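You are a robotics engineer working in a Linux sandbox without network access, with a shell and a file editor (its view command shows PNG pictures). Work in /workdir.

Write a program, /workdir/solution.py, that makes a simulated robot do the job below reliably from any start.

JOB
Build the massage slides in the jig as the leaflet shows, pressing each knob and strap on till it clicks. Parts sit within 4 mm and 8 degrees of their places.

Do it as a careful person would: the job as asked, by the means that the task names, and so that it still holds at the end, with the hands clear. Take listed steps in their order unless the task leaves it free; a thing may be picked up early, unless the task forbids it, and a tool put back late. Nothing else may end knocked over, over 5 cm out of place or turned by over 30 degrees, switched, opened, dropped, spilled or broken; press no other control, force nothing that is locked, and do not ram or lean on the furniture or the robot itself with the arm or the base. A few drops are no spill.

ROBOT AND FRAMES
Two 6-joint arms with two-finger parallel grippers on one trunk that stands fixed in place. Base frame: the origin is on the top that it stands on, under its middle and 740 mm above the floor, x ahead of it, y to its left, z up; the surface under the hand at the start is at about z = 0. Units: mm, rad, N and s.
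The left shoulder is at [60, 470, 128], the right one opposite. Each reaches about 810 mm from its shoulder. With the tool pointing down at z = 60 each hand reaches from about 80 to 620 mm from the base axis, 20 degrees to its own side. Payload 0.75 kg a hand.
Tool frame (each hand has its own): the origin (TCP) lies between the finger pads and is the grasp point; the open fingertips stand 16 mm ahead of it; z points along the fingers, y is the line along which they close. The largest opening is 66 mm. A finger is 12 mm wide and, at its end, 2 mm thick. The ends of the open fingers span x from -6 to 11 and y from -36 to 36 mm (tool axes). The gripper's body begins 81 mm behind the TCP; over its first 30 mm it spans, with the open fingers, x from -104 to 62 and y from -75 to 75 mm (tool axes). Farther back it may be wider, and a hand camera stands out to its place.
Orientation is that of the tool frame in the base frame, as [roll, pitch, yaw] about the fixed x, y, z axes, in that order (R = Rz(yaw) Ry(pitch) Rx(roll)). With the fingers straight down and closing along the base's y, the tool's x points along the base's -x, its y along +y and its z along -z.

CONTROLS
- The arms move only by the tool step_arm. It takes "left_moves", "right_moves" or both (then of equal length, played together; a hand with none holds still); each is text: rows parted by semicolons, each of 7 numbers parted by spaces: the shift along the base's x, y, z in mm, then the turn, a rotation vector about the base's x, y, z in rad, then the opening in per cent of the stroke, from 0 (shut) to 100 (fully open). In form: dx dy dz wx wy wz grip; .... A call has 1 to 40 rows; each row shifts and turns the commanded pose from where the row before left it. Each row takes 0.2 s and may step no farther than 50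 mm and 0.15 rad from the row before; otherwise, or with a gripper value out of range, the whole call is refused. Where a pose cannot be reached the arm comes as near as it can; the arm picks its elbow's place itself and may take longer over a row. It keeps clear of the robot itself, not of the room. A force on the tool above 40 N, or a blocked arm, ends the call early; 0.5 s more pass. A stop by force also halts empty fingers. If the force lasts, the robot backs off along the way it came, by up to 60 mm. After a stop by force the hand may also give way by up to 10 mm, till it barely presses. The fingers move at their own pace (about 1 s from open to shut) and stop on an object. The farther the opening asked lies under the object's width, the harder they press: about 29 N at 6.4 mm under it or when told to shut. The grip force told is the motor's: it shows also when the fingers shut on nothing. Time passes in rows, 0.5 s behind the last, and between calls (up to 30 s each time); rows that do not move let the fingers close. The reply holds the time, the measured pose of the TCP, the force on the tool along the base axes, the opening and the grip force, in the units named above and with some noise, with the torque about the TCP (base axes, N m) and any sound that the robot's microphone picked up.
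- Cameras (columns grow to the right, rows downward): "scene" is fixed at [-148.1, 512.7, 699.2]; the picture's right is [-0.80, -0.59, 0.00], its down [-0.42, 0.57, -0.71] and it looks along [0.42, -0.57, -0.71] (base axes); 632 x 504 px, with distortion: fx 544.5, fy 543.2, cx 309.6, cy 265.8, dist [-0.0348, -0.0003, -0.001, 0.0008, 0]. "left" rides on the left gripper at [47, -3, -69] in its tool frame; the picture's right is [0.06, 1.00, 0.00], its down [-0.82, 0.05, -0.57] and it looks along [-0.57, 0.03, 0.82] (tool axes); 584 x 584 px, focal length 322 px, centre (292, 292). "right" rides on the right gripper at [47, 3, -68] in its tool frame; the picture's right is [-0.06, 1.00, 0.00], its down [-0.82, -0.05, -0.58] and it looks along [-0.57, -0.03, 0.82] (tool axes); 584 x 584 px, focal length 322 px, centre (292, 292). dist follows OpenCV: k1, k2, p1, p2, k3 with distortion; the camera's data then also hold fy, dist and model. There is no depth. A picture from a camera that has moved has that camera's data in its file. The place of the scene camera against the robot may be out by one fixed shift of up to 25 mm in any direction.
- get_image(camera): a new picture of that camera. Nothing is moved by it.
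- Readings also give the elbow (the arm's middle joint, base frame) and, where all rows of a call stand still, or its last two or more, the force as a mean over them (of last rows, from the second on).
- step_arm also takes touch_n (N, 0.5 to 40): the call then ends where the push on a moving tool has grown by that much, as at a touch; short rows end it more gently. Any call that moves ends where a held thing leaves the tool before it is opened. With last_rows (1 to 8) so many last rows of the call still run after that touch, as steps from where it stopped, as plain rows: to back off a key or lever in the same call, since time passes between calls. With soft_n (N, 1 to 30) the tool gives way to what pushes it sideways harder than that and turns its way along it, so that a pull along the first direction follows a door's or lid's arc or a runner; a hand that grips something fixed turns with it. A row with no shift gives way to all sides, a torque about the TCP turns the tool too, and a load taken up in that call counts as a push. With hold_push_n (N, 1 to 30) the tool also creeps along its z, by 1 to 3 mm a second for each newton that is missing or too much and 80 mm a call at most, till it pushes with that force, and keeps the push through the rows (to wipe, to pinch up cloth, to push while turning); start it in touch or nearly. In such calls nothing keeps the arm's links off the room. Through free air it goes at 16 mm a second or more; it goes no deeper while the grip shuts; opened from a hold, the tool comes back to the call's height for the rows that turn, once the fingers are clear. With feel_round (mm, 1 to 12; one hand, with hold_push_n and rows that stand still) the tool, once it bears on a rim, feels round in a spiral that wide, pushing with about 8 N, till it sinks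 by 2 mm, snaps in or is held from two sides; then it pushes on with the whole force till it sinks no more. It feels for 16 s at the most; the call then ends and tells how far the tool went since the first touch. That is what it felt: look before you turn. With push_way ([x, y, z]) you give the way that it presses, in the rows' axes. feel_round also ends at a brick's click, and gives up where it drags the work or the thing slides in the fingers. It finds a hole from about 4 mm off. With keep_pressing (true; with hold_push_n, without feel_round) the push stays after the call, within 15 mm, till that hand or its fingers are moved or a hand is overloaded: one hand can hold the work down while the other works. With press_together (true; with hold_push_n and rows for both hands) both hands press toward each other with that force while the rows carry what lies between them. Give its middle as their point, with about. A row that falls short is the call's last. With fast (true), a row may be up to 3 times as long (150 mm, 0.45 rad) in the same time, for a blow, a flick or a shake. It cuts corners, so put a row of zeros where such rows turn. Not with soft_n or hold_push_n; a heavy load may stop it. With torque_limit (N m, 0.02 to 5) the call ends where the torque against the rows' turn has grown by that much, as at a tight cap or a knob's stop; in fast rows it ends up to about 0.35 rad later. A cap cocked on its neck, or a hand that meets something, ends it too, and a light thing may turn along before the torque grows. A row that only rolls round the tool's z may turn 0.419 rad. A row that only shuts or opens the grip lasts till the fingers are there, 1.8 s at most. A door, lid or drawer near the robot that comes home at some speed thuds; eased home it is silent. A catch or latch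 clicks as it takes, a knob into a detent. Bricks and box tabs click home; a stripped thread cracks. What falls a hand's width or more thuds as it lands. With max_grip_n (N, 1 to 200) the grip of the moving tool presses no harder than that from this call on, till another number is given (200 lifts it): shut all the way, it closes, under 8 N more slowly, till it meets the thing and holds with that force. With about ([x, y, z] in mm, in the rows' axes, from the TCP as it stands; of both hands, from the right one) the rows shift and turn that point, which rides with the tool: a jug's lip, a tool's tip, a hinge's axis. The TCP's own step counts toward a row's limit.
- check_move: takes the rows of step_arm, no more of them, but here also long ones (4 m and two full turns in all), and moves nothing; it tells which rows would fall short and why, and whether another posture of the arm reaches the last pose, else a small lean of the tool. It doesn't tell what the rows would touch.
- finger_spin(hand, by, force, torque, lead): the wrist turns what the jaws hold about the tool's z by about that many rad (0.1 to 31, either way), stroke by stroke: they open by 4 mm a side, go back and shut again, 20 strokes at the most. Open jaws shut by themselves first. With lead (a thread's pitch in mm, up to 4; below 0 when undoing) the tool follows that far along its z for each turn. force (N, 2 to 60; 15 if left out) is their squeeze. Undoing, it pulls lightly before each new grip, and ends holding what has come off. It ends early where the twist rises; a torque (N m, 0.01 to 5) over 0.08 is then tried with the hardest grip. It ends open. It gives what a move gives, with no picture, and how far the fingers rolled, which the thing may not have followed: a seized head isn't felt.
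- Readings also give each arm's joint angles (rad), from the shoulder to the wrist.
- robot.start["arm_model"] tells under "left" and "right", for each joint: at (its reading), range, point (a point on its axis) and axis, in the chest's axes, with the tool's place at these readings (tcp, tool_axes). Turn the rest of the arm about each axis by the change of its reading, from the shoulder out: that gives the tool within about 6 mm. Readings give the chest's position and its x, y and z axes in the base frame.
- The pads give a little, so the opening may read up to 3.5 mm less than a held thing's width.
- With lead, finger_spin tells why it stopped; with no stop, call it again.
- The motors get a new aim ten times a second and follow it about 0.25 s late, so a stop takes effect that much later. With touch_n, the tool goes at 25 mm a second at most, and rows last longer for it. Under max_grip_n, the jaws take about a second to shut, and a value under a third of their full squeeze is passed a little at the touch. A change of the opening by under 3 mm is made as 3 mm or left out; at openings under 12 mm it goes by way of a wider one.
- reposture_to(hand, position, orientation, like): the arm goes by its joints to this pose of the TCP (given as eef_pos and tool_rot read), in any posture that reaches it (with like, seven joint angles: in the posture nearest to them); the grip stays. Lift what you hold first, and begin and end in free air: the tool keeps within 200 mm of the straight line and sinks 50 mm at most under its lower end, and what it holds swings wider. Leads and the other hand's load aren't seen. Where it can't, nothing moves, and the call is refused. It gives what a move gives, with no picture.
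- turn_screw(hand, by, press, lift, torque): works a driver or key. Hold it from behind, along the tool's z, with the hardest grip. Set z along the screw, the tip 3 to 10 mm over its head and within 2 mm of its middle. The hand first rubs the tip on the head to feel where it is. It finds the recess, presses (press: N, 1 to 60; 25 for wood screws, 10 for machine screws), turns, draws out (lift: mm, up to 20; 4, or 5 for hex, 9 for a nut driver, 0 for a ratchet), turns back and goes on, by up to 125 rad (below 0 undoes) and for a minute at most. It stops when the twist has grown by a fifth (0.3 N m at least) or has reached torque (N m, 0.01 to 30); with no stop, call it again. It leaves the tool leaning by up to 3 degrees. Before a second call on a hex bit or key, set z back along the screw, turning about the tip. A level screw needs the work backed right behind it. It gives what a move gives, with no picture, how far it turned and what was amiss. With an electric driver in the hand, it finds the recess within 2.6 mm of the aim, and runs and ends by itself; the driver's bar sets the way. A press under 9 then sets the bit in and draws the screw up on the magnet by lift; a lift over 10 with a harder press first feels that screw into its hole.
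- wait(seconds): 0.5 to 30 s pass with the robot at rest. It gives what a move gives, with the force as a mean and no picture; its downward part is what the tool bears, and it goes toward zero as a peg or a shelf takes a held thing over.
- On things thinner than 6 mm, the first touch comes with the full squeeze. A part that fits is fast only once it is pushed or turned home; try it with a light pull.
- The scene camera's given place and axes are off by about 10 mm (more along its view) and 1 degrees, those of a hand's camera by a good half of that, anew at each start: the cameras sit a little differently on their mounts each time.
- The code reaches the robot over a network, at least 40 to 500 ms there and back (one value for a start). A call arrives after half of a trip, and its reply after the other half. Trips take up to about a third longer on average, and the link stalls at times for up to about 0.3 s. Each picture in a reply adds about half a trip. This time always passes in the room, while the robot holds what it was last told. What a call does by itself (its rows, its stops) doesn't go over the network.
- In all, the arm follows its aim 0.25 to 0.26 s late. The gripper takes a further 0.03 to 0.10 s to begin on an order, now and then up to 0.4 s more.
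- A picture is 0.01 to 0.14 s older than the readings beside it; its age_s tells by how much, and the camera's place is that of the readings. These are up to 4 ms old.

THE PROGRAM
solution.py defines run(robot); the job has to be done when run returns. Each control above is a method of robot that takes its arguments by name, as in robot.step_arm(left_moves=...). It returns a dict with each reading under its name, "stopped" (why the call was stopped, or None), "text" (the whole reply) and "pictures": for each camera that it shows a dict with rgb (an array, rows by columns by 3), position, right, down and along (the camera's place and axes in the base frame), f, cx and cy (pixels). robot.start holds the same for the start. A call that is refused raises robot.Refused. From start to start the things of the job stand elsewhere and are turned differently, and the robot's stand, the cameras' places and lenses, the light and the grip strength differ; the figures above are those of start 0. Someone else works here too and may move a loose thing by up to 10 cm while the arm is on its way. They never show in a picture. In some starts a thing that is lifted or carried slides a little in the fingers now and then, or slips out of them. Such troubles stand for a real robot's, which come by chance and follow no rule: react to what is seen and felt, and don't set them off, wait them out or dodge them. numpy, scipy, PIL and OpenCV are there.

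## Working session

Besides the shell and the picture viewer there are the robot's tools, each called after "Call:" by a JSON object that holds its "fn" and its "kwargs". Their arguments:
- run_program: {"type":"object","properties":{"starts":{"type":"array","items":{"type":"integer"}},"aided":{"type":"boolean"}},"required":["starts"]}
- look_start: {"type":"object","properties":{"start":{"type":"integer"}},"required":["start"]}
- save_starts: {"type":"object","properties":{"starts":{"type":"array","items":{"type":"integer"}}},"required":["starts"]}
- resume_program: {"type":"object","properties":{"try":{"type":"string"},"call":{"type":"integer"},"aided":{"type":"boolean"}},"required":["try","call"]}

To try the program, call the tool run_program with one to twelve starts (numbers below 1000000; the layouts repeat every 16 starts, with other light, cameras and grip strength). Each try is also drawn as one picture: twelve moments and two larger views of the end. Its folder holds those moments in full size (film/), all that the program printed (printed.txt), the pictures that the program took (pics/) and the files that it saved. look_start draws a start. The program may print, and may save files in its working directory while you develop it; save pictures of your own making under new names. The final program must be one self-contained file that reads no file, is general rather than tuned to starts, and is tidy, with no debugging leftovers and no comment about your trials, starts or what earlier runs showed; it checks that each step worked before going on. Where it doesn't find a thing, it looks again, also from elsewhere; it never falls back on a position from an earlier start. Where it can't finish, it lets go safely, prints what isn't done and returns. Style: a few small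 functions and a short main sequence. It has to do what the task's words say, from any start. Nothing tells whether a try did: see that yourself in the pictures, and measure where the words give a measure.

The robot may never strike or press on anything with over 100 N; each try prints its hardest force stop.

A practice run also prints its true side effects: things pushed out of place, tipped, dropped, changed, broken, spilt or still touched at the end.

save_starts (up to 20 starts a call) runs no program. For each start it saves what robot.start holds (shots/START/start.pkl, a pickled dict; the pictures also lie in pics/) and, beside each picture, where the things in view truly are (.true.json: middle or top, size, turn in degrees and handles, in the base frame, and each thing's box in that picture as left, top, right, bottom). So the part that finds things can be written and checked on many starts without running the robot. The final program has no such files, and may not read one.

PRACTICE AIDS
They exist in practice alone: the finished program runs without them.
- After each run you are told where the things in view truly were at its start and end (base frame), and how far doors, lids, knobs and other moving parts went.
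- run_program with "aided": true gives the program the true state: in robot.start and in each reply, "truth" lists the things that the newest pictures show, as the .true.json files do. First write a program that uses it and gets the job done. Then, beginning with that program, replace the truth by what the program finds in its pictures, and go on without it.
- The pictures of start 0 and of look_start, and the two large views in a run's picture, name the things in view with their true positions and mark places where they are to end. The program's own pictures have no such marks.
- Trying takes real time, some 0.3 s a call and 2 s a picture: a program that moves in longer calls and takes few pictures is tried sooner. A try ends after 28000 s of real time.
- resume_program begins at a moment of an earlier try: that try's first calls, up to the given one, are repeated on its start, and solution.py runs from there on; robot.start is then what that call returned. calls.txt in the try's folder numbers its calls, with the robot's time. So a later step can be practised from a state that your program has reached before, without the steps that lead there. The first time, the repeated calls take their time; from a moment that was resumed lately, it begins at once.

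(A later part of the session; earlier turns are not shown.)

View /workdir/tmp/m.png

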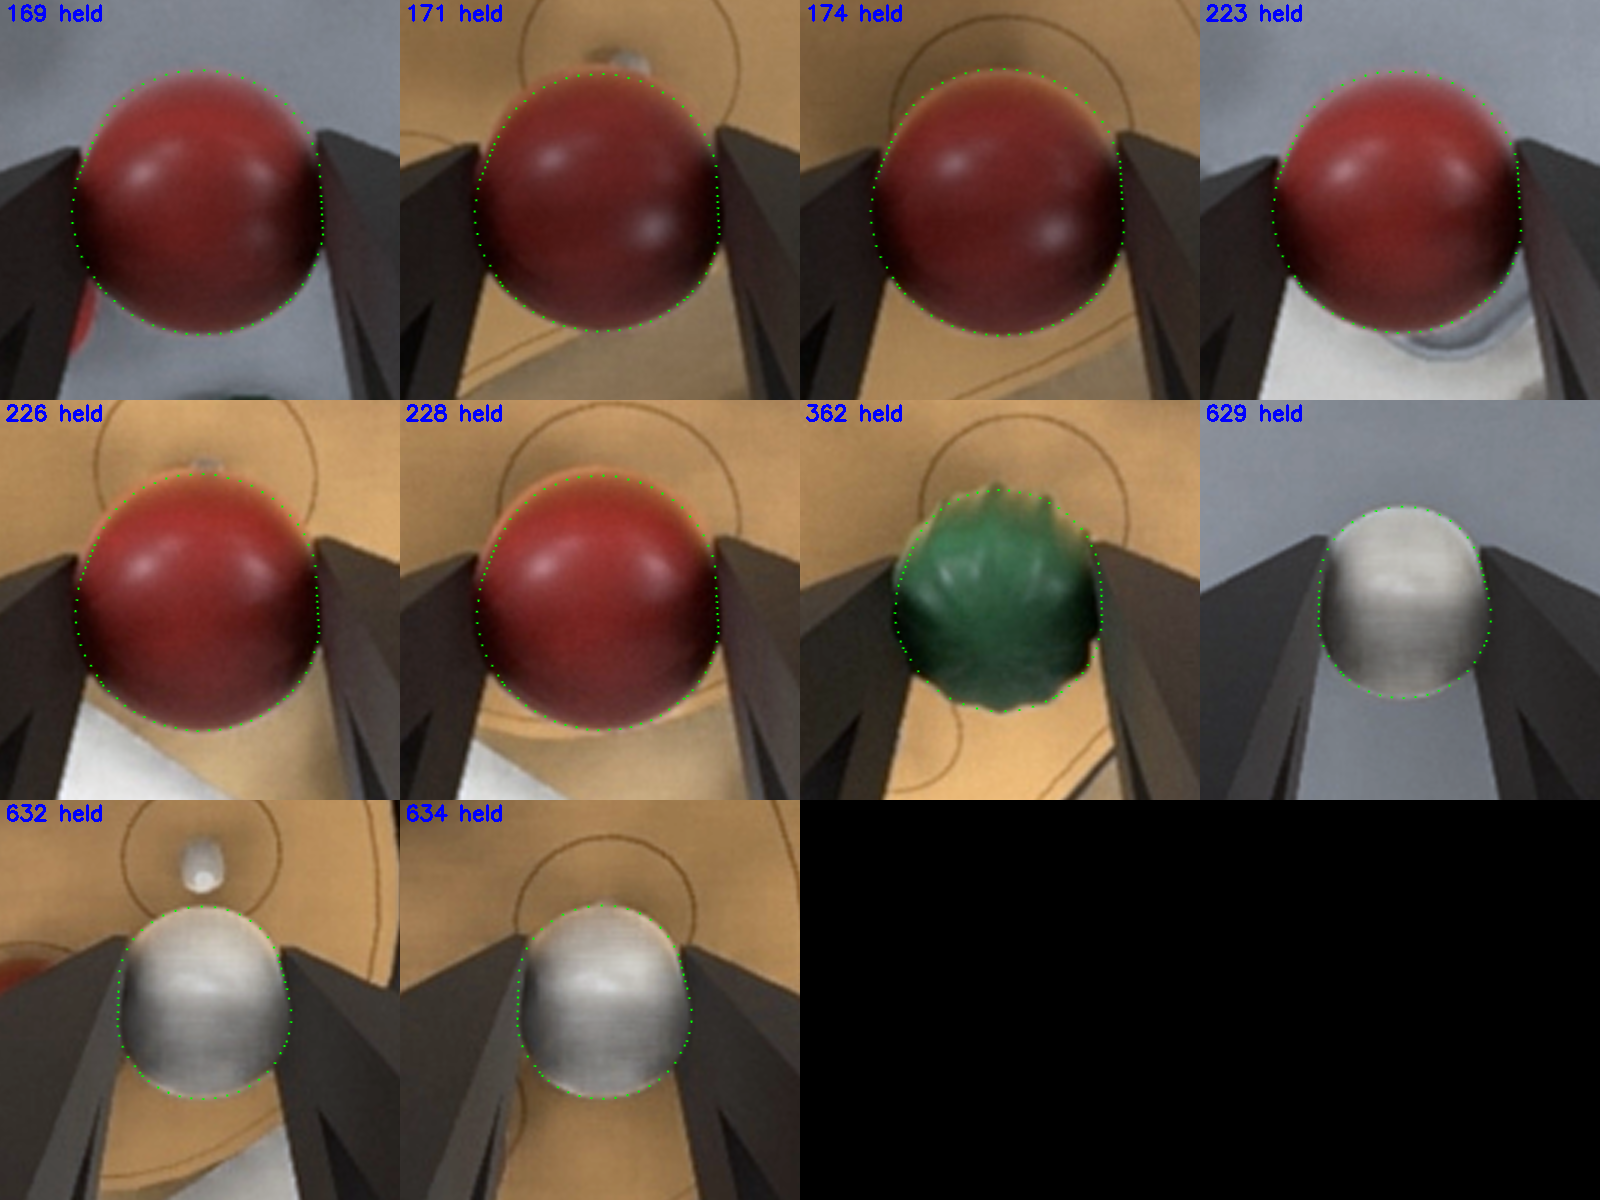

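```bash
cd /workdir; ls; cat build.sh; wc -l src/*.py; cat src/kin.py src/arm.py
```

```text
build.sh
kin.py
pics
runs
shots
solution.py
src
start0
tmp
#!/bin/bash
# usage: build.sh part1 part2 ...
cd /workdir; for p in "$@"; do cat src/$p.py; done > solution.py; python3 -c "import ast;ast.parse(open('/workdir/solution.py').read())"
  186 src/arm.py
   44 src/calib.py
    1 src/cfg.py
   39 src/dbg.py
   64 src/exp1.py
   23 src/exp2.py
   19 src/exp3.py
   92 src/exp4.py
   27 src/exp5.py
   98 src/kin.py
  150 src/kinds.py
   86 src/models.py
   98 src/plan.py
  204 src/vis.py
  197 src/work.py
  205 src/world.py
 1533 total
from collections import namedtuple
from copy import copy
from itertools import product

import cv2
import numpy as np
from scipy import ndimage, optimize
from scipy.spatial.transform import Rotation

# ---------------------------------------------------------------- geometry (all of it also takes stacks of poses)

X, Y, Z = range(3)


def rot(axis, angle):
    R = np.zeros(np.shape(angle) + (3, 3))
    i, j = (axis + 1) % 3, (axis + 2) % 3
    R[..., axis, axis] = 1
    R[..., i, i] = R[..., j, j] = np.cos(angle)
    R[..., j, i], R[..., i, j] = np.sin(angle), -np.sin(angle)
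    return R


def turn(vec):
    return Rotation.from_rotvec(vec).as_matrix()


def turn_of(R):
    return Rotation.from_matrix(R).as_rotvec()


def frame(p=(0, 0, 0), R=np.eye(3)):
    T = np.zeros(np.broadcast_shapes(np.shape(p)[:-1], np.shape(R)[:-2]) + (4, 4))
    T[..., :3, :3], T[..., :3, 3], T[..., 3, 3] = R, p, 1
    return T


def inv(T):
    return np.linalg.inv(T)


def apply(T, pts):
    return np.asarray(pts, float) @ np.swapaxes(T[..., :3, :3], -1, -2) + (T[:3, 3] if T.ndim == 2 else T[..., None, :3, 3])


def nudge(x):
    return frame(x[..., :3], turn(x[..., 3:]))


def gap(A, B):
    """The shift and turn that lead from pose A to pose B, in A's axes."""
    D = inv(A) @ B
    return np.concatenate([D[..., :3, 3], turn_of(D[..., :3, :3])], -1)


def raised(T, height):
    return frame((0, 0, height)) @ T


def yaw_of(T):
    return np.arctan2(T[..., 1, 0], T[..., 0, 0])


def norm(v):
    return np.linalg.norm(v, axis=-1)


def tool_down(yaw, lean=0.0):
    """Fingers down; the camera looks toward `yaw`; a positive lean swings it toward the vertical."""
    return rot(Z, yaw) @ rot(Y, lean) @ np.diag([-1.0, 1.0, -1.0])


# ---------------------------------------------------------------- arm kinematics

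UPPER_ARM, FOREARM, HAND = 305.9, 300.0, 199.7
SHOULDER = {'left': np.array([60.0, 470.0, 128.0]), 'right': np.array([60.0, -470.0, 128.0])}
WRIST_TO_TOOL = np.array([[0, 0, 1.0], [0, 1.0, 0], [-1.0, 0, 0]])


def forward(side, q):
    """Tool pose for joints (waist, upper-arm rise, elbow bend, forearm roll, wrist bend, wrist roll)."""
    upper = rot(Z, q[..., 0]) @ rot(Y, -q[..., 1])
    fore = upper @ rot(Y, q[..., 2])
    hand = fore @ rot(X, q[..., 3]) @ rot(Y, q[..., 4]) @ rot(X, q[..., 5])
    return frame(SHOULDER[side] + UPPER_ARM * upper[..., 0] + FOREARM * fore[..., 0] + HAND * hand[..., 0],
                 hand @ WRIST_TO_TOOL)


def inverse(side, T):
    """Joints for a tool pose, with the elbow up; for a pose that is too far, those of the straight arm."""
    hand = T[..., :3, :3] @ WRIST_TO_TOOL.T
    d = T[..., :3, 3] - HAND * hand[..., 0] - SHOULDER[side]
    c = np.clip((norm(d) ** 2 - UPPER_ARM ** 2 - FOREARM ** 2) / (2 * UPPER_ARM * FOREARM), -1, 1)
    waist, bend = np.arctan2(d[..., 1], d[..., 0]), np.arccos(c)
    rise = np.arctan2(d[..., 2], norm(d[..., :2])) + np.arctan2(FOREARM * np.sin(bend), UPPER_ARM + FOREARM * c)
    W = rot(Y, rise - bend) @ rot(Z, -waist) @ hand
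    return np.stack([waist, rise, bend, np.arctan2(W[..., 1, 0], -W[..., 2, 0]),
                     np.arccos(np.clip(W[..., 0, 0], -1, 1)), np.arctan2(W[..., 0, 1], W[..., 0, 2])], -1)


# ---------------------------------------------------------------- the arms

FULL_OPENING = 66.0
JOINT_LOW = np.array([-2.9, 0.25, 0.3, -2.9, 0.3, -2.93])
JOINT_HIGH = np.array([2.9, 3.0, 2.8, 2.9, 2.1, 2.93])
JOINT_STIFFNESS = 1000 * np.array([150.0, 350, 450, 60, 80, 60])


class Trouble(Exception):
    """A step did not work."""


def pose_in(reply, side):
    roll, pitch, yaw = reply[side + '_tool_rot']
    return frame(reply[side + '_eef_pos'], rot(Z, yaw) @ rot(Y, pitch) @ rot(X, roll))


def camera_in(pic):
    u, _, v = np.linalg.svd(np.array([pic['right'], pic['down'], pic['along']]).T)
    return frame(pic['position'], u @ v)


def finger_points(opening, s):
    """Corners of one finger in the tool frame: its tip first, then points along its long edges."""
    p = np.array([(8.1, 0, 16), (-1.7, 0, 16), (8.1, 1.5, 16), (-15.9, 3.9, -24), (14, 15.1, -14),
                  (-24, 6, -47), (19, 5.5, -40), (20, 29, -44), (-24, 60, -47), (17, 45, -30)], float)
    return (p + [0, opening / 2, 0]) * [1, s, 1]


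def finger_marks(opening):
    edges = []
    for s in (-1, 1):
        near, far, outer, far_base, outer_base = finger_points(opening, s)[:5]
        a, b = np.array([far_base, far, outer]), np.array([far, near, outer + 0.6 * (outer_base - outer)])
        edges.append(along_segments(*(b, a)[::s], 1.0))
    return lambda shot, T: [(*joined(edges), DARK, False)]


class Arm:
    """One arm. Poses given to it and taken from it are true ones: the errors of its readings are allowed for."""

    def __init__(self, robot, side):
        self.robot, self.side = robot, side
        self.errors = np.zeros(12)      # six joint offsets, then a shift and turn of the tool
        self.sag = np.zeros(6)          # how far the joints rest from where resting_band expects them
        self.sightings, self.white, self.grip, self.heard = [], np.ones(3), FULL_OPENING, ''
        self.rest_at(robot.start)
        self.mount = self.stated_mount = inv(pose_in(robot.start, side)) @ camera_in(robot.start['pictures'][side])

    def read(self, reply):
        self.q = inverse(self.side, pose_in(reply, self.side))
        self.opening = reply[self.side + '_grip_width']
        self.force = np.array(reply[self.side + '_contact_force'])

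    def rest_at(self, reply):
        """Make the pose that was read the commanded one."""
        self.aim = inverse(self.side, pose_in(reply, self.side))
        self.read(self.robot.reposture_to(hand=self.side, position=reply[self.side + '_eef_pos'],
                                          orientation=reply[self.side + '_tool_rot'],
                                          like=reply[self.side + '_joint angles']))

    def true_pose(self, q, errors=None):
        errors = self.errors if errors is None else errors
        return forward(self.side, q + errors[:6]) @ nudge(errors[6:])

    @property
    def pose(self):
        return self.true_pose(self.q)

    def joints(self, T):
        """Joint readings that put the tool at T."""
        return inverse(self.side, T @ inv(nudge(self.errors[6:]))) - self.errors[:6]

    def slack(self, T):
        """How far the joints stay from their limits at T; below 0 it is out of reach."""
        q = self.joints(T)
        return np.minimum(q - JOINT_LOW, JOINT_HIGH - q).min(-1)

    def resting_band(self, q):
        """Middle and half width of the range in which each joint comes to rest, counted from its aim."""
        lever = (UPPER_ARM * np.cos(q[1]) + FOREARM * np.cos(q[1] - q[2])) / 1000
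        middle = np.array([0, 0.009 - 0.067 * lever, 0.002, 0, 0, 0])
        half = np.array([0.0015, 0.001 + 0.04 * lever, 0.005, 0.0015, 0.003, 0.0015])
        return middle + self.sag, half

    def send(self, aims, hold=1, **options):
        """Command a series of joint aims, by rows that keep within the robot's limits. False if it was stopped."""
        grip = 100 * self.grip / FULL_OPENING
        rows, last = [], self.aim
        for aim in aims:
            a, b = forward(self.side, last), forward(self.side, aim)
            n = int(max(norm(b[:3, 3] - a[:3, 3]) / 30, abs(aim - last).sum() / 0.14, abs(aim - last)[:3].sum() / 0.07)) + 1
            for b in forward(self.side, np.linspace(last, aim, n + 1)[1:]):
                rows.append([*(b[:3, 3] - a[:3, 3]), *turn_of(b[:3, :3] @ a[:3, :3].T), grip])
                a = b
            last = aim
        rows += [[0] * 6 + [grip]] * hold
        self.aim = last
        for i in range(0, len(rows), 40):
            text = '; '.join(' '.join('%.6f' % v for v in row) for row in rows[i:i + 40])
            reply = self.robot.step_arm(**{self.side + '_moves': text}, **options)
            self.read(reply)
            self.heard += reply['text']
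            if reply['stopped']:
                self.aim = self.q.copy()
                return False
            if 'out of reach' in reply['text']:
                self.rest_at(reply)
                return False
        return True

    def follow(self, path, learn=True):
        """Run through joint positions, aiming past each by what gravity and friction will hold back."""
        aims, last, aim = [], self.q, self.aim
        for q in path:
            middle, half = self.resting_band(q)
            way = np.where(abs(q - last) > 0.0007, np.sign(q - last), 0)
            aim = np.where(way != 0, q - middle + way * half, np.clip(aim, q - middle - half, q - middle + half))
            aims.append(aim)
            last = q
        done = self.send(aims)
        if done and learn:
            self.sag += 0.8 * np.where(way != 0, self.q - last, 0).clip(-0.02, 0.02)
        return done

    def line(self, A, B, step=20):
        """Joint positions on the straight way from A to B."""
        shift, swing = B[:3, 3] - A[:3, 3], turn_of(B[:3, :3] @ A[:3, :3].T)
        t = np.linspace(0, 1, int(max(norm(shift) / step, norm(swing) / 0.1)) + 2)[1:, None]
        return self.joints(frame(A[:3, 3] + shift * t, turn(swing * t) @ A[:3, :3]))

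    def arc(self, A, B):
        """Joint positions on an even way of the joints from A to B, with the tool kept from dipping."""
        a, b = self.joints(A), self.joints(B)
        q = np.linspace(a, b, int(max(abs(b - a).sum() / 0.13, abs(b - a)[:3].sum() / 0.06)) + 2)[1:]
        T = self.true_pose(q)
        T[:, 2, 3] = np.linspace(A[2, 3], B[2, 3], len(q) + 1)[1:]
        return np.where(self.slack(T)[:, None] > 0, self.joints(T), q)

    def miss(self, T):
        return norm(self.pose[:3, 3] - T[:3, 3])

    def run(self, path, within):
        """Follow a path through free air and settle at its end."""
        goal = self.true_pose(path[-1])
        if (path[-1] < JOINT_LOW - 0.08).any() or (path[-1] > JOINT_HIGH + 0.08).any():
            raise Trouble('the %s arm cannot reach its goal' % self.side)
        for _ in range(7):
            if not self.follow(path):
                raise Trouble('the %s arm was stopped' % self.side)
            if self.miss(goal) <= within:
                return
            path = path[-1:]

    def move(self, T, within=4.0):
        self.run(self.line(self.pose, T), within)

    def push(self, force):
        """Press down harder by that force, by aiming each joint as far as it will give."""
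        lever = (forward(self.side, self.q + 1e-4 * np.eye(6)) - forward(self.side, self.q))[:, 2, 3] / 1e-4
        return self.send([self.aim - force * lever / JOINT_STIFFNESS], hold=2)

        self.grip = float(np.clip(opening, 0, FULL_OPENING))
        self.send([], hold=4)

    def look(self):
        pic = self.robot.get_image(camera=self.side)['pictures'][self.side]
        return Shot(pic, self, inverse(self.side, camera_in(pic) @ inv(self.stated_mount)))

    def learn_camera(self, shots):
        """Find where the camera sits against the open fingers, and what the table's colour looks like to it."""
        pixels = np.vstack([s.raw[:200:4, ::4].reshape(-1, 3) for s in shots]).astype(float)
        level = pixels.mean(1)
        table = (np.ptp(pixels, axis=1) < 0.3 * level) & (level > 0.75 * np.percentile(level, 90))
        self.white = np.median(pixels[table], 0) / 180
        shot = shots[0]
        shot.rgb, shot.free[3:-3, 3:-3] = np.max([s.rgb for s in shots], 0), 1
        found = fit(shot, shot.tool, finger_marks(shot.opening), [10] * 3 + [0.008] * 3, (60, 45, 45, 30, 20, 10, 5, 3, 2))
        if found.share < 0.7:
            raise Trouble('the %s camera does not show its fingers' % self.side)
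        self.mount = inv(found.pose) @ shot.pose
        for shot in shots:
            shot.develop()
```

```bash
cd /workdir; cat src/vis.py src/models.py
```

```text
# ---------------------------------------------------------------- pictures and model fitting

BRIGHT, DARK, WARM = (1 / 3, 1 / 3, 1 / 3), (-1 / 3, -1 / 3, -1 / 3), (1, 0, -1)
ANY_CHANGE = np.eye(3) - 0.2
TONES = {       # conditions on a pixel's shares of red, green and blue and on its brightness
    'tan': lambda r, g, b, v: [(r - b - 0.27) / 0.1, (g - 0.75) / 0.08, (r - g - 0.05) / 0.05],
    'dark': lambda r, g, b, v: [(85 - v) / 20, (0.35 - abs(r - b)) / 0.1],
    'red': lambda r, g, b, v: [(r - g - 0.6) / 0.2, (0.25 - g + b) / 0.1],
    'green': lambda r, g, b, v: [(g - r - 0.3) / 0.15],
    'white': lambda r, g, b, v: [(0.03 - b + r) / 0.04, (0.2 - r + b) / 0.05, (v - 120) / 25],
    'tray': lambda r, g, b, v: [(b - r - 0.06) / 0.04, (0.4 - b + r) / 0.1, (v - 75) / 15, (175 - v) / 15]}
Fit = namedtuple('Fit', 'pose share count weight shot')


class Shot:
    """A hand camera's picture, balanced so that the table looks grey, with the camera's pose in the base frame."""

    def __init__(self, pic, arm, q):
        self.arm, self.q, self.opening, self.raw = arm, q, arm.opening, pic['rgb']
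        self.f, self.centre = pic['f'], np.array([pic['cx'], pic['cy']]) - 0.5
        self.develop()

    def develop(self):
        """Apply what is known by now about the arm and its camera."""
        self.tool = self.arm.true_pose(self.q)
        self.pose = self.tool @ self.arm.mount
        self.free = np.ones(self.raw.shape[:2], np.uint8)
        for s in (-1, 1):
            corners = self.pixels(self.tool, finger_points(self.opening, s)).astype(np.int32)
            cv2.fillConvexPoly(self.free, cv2.convexHull(corners), 0)
        self.free = cv2.erode(self.free, np.ones((7, 7), np.uint8), borderValue=0)
        self.rgb = self.raw / np.float32(self.arm.white)
        self.rgb *= 185 / np.percentile(self.rgb[self.free > 0][::7].mean(1), 80)

    def without(self, things):
        """The same picture with what those things hide left out."""
        other = copy(self)
        hidden = sum((t.kind.solid.mask(self, t.pose) for t in things), np.zeros_like(self.free))
        other.free = self.free * (cv2.dilate(hidden, np.ones((7, 7), np.uint8)) == 0)
        return other

    def tone(self, name):
        """How far each pixel is of that tone, from -1 to 1; 0 where the fingers are in the way."""
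        rgb = cv2.GaussianBlur(self.rgb, (0, 0), 1.0)
        v = rgb.mean(2)
        return (np.clip(np.min(TONES[name](*np.moveaxis(rgb, 2, 0) / (v + 8), v), 0), -1, 1) * self.free).astype(np.float32)

    def pixels(self, T, pts):
        """Pixels of points given in the frame T."""
        p = apply(inv(self.pose) @ T, pts)
        return np.clip(p[..., :2] / np.maximum(p[..., 2:], 1.0) * self.f + self.centre, -3e3, 3e3)

    def at(self, image, uv, border=cv2.BORDER_REPLICATE):
        uv = uv.astype(np.float32)
        return cv2.remap(image, uv[..., 0], uv[..., 1], cv2.INTER_LINEAR, borderMode=border)

    def sees(self, uv):
        u, v = np.moveaxis(np.rint(uv).astype(int).clip(0, np.array(self.free.shape[::-1]) - 1), -1, 0)
        return self.free[v, u] > 0

    def on_plane(self, uv, z):
        ray = self.pose[:3, :3] @ np.r_[(np.asarray(uv) - self.centre) / self.f, 1]
        return self.pose[:3, 3] + ray * (z - self.pose[2, 3]) / min(ray[2], -1e-3)

    def from_above(self, image, z, xs, ys):
        """The image as it would lie on the level z, on a grid of x (rows) and y (columns)."""
        pts = np.stack(np.broadcast_arrays(xs[:, None], ys[None], z), -1)
        return self.at(image, self.pixels(np.eye(4), pts), cv2.BORDER_CONSTANT)


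class Solid:
    """A closed surface, given as a grid of points that wraps round in both directions."""

    def __init__(self, grid, spacing=2.5):
        self.grid = g = np.asarray(grid, float)
        self.quads = np.stack([g, np.roll(g, -1, 0), np.roll(g, (-1, -1), (0, 1)), np.roll(g, -1, 1)], 2)
        self.normals = np.cross(self.quads[:, :, 2] - self.quads[:, :, 0], self.quads[:, :, 3] - self.quads[:, :, 1])
        self.spacing = spacing

    def mask(self, shot, T):
        mask = np.zeros(shot.free.shape, np.uint8)
        for quad in (shot.pixels(T, self.quads[norm(self.normals) > 1e-6]) * 8).astype(np.int32):
            cv2.fillConvexPoly(mask, quad, 1, shift=3)
        return mask

    def contour(self, shot, T):
        """Points and tangents of the outline as seen, running so that the inside is on the first side."""
        eye = (inv(T) @ shot.pose)[:3, 3]
        front = ((eye - self.quads.mean(2)) * self.normals).sum(2) > 1e-9
        a, b = [], []
        for axis in (0, 1):
            edge = front != np.roll(front, 1, axis)
            a.append(self.grid[edge])
            b.append(np.roll(self.grid, -1, 1 - axis)[edge])
        a, b = np.vstack(a), np.vstack(b)
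        pts, tangents = along_segments(a, b, self.spacing)
        uv, normal = image_normals(shot, T, pts, tangents)
        mask = self.mask(shot, T)
        first, second = (shot.at(mask, (uv + s * normal)[None])[0] > 0 for s in (-2, 2))
        keep = first != second
        return pts[keep], (tangents * np.where(first, 1, -1)[:, None])[keep]


def along_segments(a, b, spacing):
    count = np.ceil(np.linalg.norm(b - a, axis=1) / spacing - 0.05).astype(int)
    i = np.repeat(np.arange(len(a)), count)
    t = (np.arange(len(i)) - np.repeat(np.cumsum(count) - count, count) + 0.5) / count[i]
    d = (b - a)[i]
    return a[i] + t[:, None] * d, d / np.linalg.norm(d, axis=1)[:, None]


def along_loop(loop, spacing):
    return along_segments(loop, np.roll(loop, -1, 0), spacing)


def image_normals(shot, T, pts, tangents):
    """Pixels and unit normals; the normals point outward for a loop that runs anticlockwise as seen."""
    uv = shot.pixels(T, pts)
    d = shot.pixels(T, pts + 0.1 * tangents) - uv
    return uv, np.c_[-d[:, 1], d[:, 0]] / (np.linalg.norm(d, axis=1)[:, None] + 1e-9)


def find_marks(shot, T, pts, tangents, weights, is_line, reach):
    """Look across each model point for a dark line, or for an edge where the weighted colour falls outward.

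    With a matrix of weights, any change of colour counts as an edge."""
    uv, normal = image_normals(shot, T, pts, tangents)
    seen = shot.sees(uv - 3 * normal) & shot.sees(uv + 3 * normal)
    pts, uv, normal = pts[seen], uv[seen], normal[seen]
    if not len(pts):
        return pts, uv, normal, np.zeros(0, bool)
    step = np.arange(-reach - 4, reach + 4.1, 0.5)
    line = uv[:, None] + step[None, :, None] * normal[:, None]
    side = (normal[:, ::-1] * [1, -1])[:, None]
    rgb = sum(shot.at(shot.rgb, line + k * side) for k in (-1, 0, 1)) / 3
    level = ndimage.maximum_filter1d(rgb.mean(2), 11, axis=1) + 10
    tone = rgb @ np.float32(weights)
    slope = ndimage.gaussian_filter1d(tone, 2.0, axis=1, order=2 if is_line else 1)
    signal = (norm(slope) if slope.ndim == 3 else slope if is_line else -slope) / level
    if is_line:
        before, after = (np.roll(tone, k, 1) - tone for k in (-6, 6))
        signal *= ndimage.maximum_filter1d(np.minimum(before, after) > 0.35 * np.maximum(before, after), 3, axis=1)
    weak = 0.0015 if is_line else 0.008
    signal = (signal * shot.sees(line))[:, 7:-7]
    i = np.clip((signal * (1 - 0.4 * (step[7:-7] / reach) ** 2)).argmax(1), 1, signal.shape[1] - 2)
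    rows = np.arange(len(pts))
    for _ in range(2):
        i = np.clip(i + np.sign(signal[rows, i + 1] - signal[rows, i - 1]).astype(int)
                    * (np.maximum(signal[rows, i + 1], signal[rows, i - 1]) > signal[rows, i]), 1, signal.shape[1] - 2)
    a, b, c = (signal[rows, i + k] for k in (-1, 0, 1))
    shift = step[7:-7][i] + 0.25 * np.clip((a - c) / np.minimum(a - 2 * b + c, -1e-9), -1, 1)
    return pts, uv + shift[:, None] * normal, normal, (b >= a) & (b >= c) & (b > weak)


def fit(shot, T, marks, leeway, reaches, axes=np.eye(3)):
    """Refine the pose T of a model. `leeway` holds the spread allowed in shift along and turn about `axes`.

    Gives the pose, the share of the visible marks that agree with it, how many do, and how firmly they fix it."""
    start = T
    root = np.kron(np.eye(2), T[:3, :3].T @ axes) / leeway
    stiff = root @ root.T
    for reach in reaches:
        found = [find_marks(shot, T, *m, reach) for m in marks(shot, T) if len(m[0])]
        if sum(f[3].sum() for f in found) < 6:
            return Fit(start, 0.0, 0, None, shot)
        pts, goal, normal, ok = (np.concatenate(x) for x in zip(*found))
        for scale in reach * np.array([0.6, 0.35, 0.2, 0.15]):
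            C = inv(shot.pose) @ T
            p = apply(C, pts)
            miss = ((goal - shot.pixels(T, pts)) * normal).sum(1)
            g = np.c_[normal, -(normal * p[:, :2]).sum(1) / p[:, 2]] * shot.f / p[:, 2:] @ C[:3, :3]
            J = np.c_[g, np.cross(pts, g)]
            w = ok / (1 + (miss / (scale + 0.2)) ** 2) ** 2 / (1 + reach / 4) ** 2
            weight = J.T @ (w[:, None] * J) + stiff
            T = T @ nudge(np.linalg.solve(weight, J.T @ (w * miss) - stiff @ gap(start, T)))
    good = ok & (abs(miss) < np.maximum(1.2, 0.7 * shot.f / p[:, 2]))
    return Fit(T, good.mean(), int(good.sum()), weight, shot)


def search(shots, probes, near, spread, yaws, cell, count=1):
    """Slide and turn a pattern over the table. `probes` holds (tone, points on one level, weight).

    Gives the best few (score, pose); a pattern that is wholly in view and right scores 1."""
    half = int(max(norm(pts[:, :2]).max() for _, pts, _ in probes) / cell) + 1
    steps = cell * np.arange(-half - spread // cell, half + spread // cell + 1)
    tones = {name: [np.dstack([s.tone(name), s.free]) for s in shots] for name in {p[0] for p in probes}}
    views = [sum(s.from_above(tone, pts[0, 2], near[0] + steps, near[1] + steps) for s, tone in zip(shots, tones[name]))
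             for name, pts, _ in probes]
    views = [view[..., 0] / np.maximum(view[..., 1], 1) for view in views]
    scores = np.zeros((len(yaws), len(steps) - 2 * half, len(steps) - 2 * half), np.float32)
    for (k, yaw), (view, (_, pts, weight)) in product(enumerate(yaws), zip(views, probes)):
        kernel = np.zeros((2 * half + 1,) * 2, np.float32)
        np.add.at(kernel, tuple((np.rint(pts @ rot(Z, yaw).T / cell).astype(int) + half).T[:2]), weight / len(pts))
        scores[k] += cv2.matchTemplate(view, kernel, cv2.TM_CCORR)
    scores /= sum(abs(p[2]) for p in probes)
    best, found = scores.max(0), []
    for _ in range(count):
        i, j = np.unravel_index(best.argmax(), best.shape)
        place = (near[0] + steps[half + i], near[1] + steps[half + j], 0)
        found.append((float(best[i, j]), frame(place, rot(Z, yaws[scores[:, i, j].argmax()]))))
        best[np.hypot(*np.ogrid[-i:len(best) - i, -j:len(best) - j]) < half] = -1
    return found


# ---------------------------------------------------------------- the parts

MIRROR = {'right': 1, 'left': -1}

# A right sole, seen from above with the toe toward +y; its origin lies in its top face.
SOLE_HEIGHT = 22.0
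PEGS = [(0, -94.5, 'red'), (0, -58.5, 'green'), (-4, -24.5, 'white'), (4, 8.5, 'green'),
        (-17, 42.5, 'red'), (17, 42.5, 'green'), (-16, 83.5, 'red'), (18, 79.5, 'white')]
RING_RADIUS = {'red': 13.86, 'green': 11.6, 'white': 9.86}
SLOT_X, SLOT_Y, SLOT_HALF = 36.45, 40.5, (2.47, 20.45)
SEAM = np.array([
    (0, -118.5), (9.9, -117.9), (19, -113.9), (24.8, -105.9), (28, -96.4), (28.9, -86.5), (28.2, -76.5),
    (27.2, -66.6), (26.5, -56.6), (26.1, -46.6), (27.1, -36.7), (28.3, -26.8), (29.7, -16.9), (32, -7.2),
    (34.9, 2.4), (37.9, 11.9), (41, 21.4), (42.6, 31.3), (42.9, 41.2), (43.1, 51.2), (42.6, 61.2), (41.4, 71.1),
    (39.4, 80.9), (36.3, 90.4), (31.5, 99.2), (25.2, 106.9), (17.3, 112.9), (8, 116.4), (-1.9, 117.4),
    (-11.9, 116.8), (-21.3, 113.6), (-29.3, 107.7), (-35.3, 99.7), (-39.3, 90.6), (-41.7, 80.9), (-42.9, 71),
    (-43.4, 61), (-43.2, 51), (-42.8, 41), (-42.1, 31.1), (-40.2, 21.3), (-36.9, 11.9), (-33.6, 2.5), (-30.3, -7),
    (-27.9, -16.7), (-26.6, -26.6), (-25.8, -36.5), (-25.1, -46.5), (-25.6, -56.5), (-26.7, -66.4),
    (-27.9, -76.3), (-28.4, -86.3), (-27.7, -96.3), (-24.7, -105.8), (-19, -113.8), (-9.9, -117.8)])


def sole_loop(foot, grow=0.0, z=0.0):
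    """The printed seam of a sole, anticlockwise, moved outward by `grow`."""
    p = (SEAM * [MIRROR[foot], 1])[::MIRROR[foot]]
    d = np.roll(p, -1, 0) - np.roll(p, 1, 0)
    p = p + grow * d[:, ::-1] * [1, -1] / np.linalg.norm(d, axis=1)[:, None]
    return np.c_[p, np.full(len(p), z)]


def box_loop(x, y, half, z=0.0):
    return np.array([(x + a * half[0], y + b * half[1], z) for a, b in ((-1, -1), (1, -1), (1, 1), (-1, 1))])


def circle(x, y, radius, count=28):
    a = np.arange(count) * 2 * np.pi / count
    return (np.c_[x + radius * np.cos(a), y + radius * np.sin(a), 0 * a], np.c_[-np.sin(a), np.cos(a), 0 * a])


def joined(parts):
    return tuple(np.vstack(x) for x in zip(*parts))


def moved(pts, x=0.0, y=0.0, z=0.0):
    return np.asarray(pts, float) + (x, y, z)


# The jig; its origin lies in the middle of the board's top, and its axes are those of the soles in it.
JIG_HEIGHT, JIG_HALF, POCKET_X = 10.0, (124.6, 134.0), 55.4
RIMS = [Solid([moved(sole_loop(foot, grow, z), POCKET_X * MIRROR[foot])
               for grow, z in ((4.2, 0), (4.2, 6.6), (10.2, 6.6), (10.2, 0))], 5) for foot in MIRROR]


def both_pockets(grow, z):
    return np.vstack([moved(sole_loop(foot, grow, z), POCKET_X * MIRROR[foot]) for foot in MIRROR])


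JIG_PROBES = [('dark', both_pockets(7.2, 15), 2), ('dark', both_pockets(-8, 10), -1), ('tan', both_pockets(-12, 10), 1),
              ('tan', along_loop(box_loop(0, 0, (140, 150)), 10)[0], -1)]


def far_side(shot, T, pts, tangents):
    far = np.cross(pts - (inv(T) @ shot.pose)[:3, 3], tangents)[:, 2] > 0
    return pts[far], tangents[far]


def jig_marks(shot, T, rough=False):
    board = far_side(shot, T, *along_loop(box_loop(0, -0.6, JIG_HALF), 8))
    return [(*rim.contour(shot, T), DARK, False) for rim in RIMS] + [(*board, WARM, False)]


# The leaflet stands on its lower edge and leans back; its origin lies under the middle of that edge.
LEAFLET_FACE = frame(R=rot(X, np.radians(60)))
LEAFLET_PROBES = [('tan', apply(LEAFLET_FACE, [(x + dx, up, 0) for x in xs for dx in dxs]), weight)
                  for up, xs, dxs, weight in ((70, (-150, -50, 50, 150), (-25, -10, 10, 25), 1),
                                              (200, (-150, -50, 50, 150), (-25, -10, 10, 25), 1),
                                              (70, (-200, -100, 0, 100, 200, -250, 250), (0,), -0.8),
                                              (200, (-200, -100, 0, 100, 200, -250, 250), (0,), -0.8),
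                                              (140, (-150, -50, 50, 150), (-25, 0, 25), -0.4))]


def leaflet_marks(shot, T):
    a = [(x, 14, 0) for x in range(-200, 201, 100)] + [(-200, up, 0) for up in (14, 144, 275)]
    b = [(x, 275, 0) for x in range(-200, 201, 100)] + [(200, up, 0) for up in (14, 144, 275)]
    return [(*along_segments(apply(LEAFLET_FACE, a), apply(LEAFLET_FACE, b), 8), BRIGHT, True)]
```

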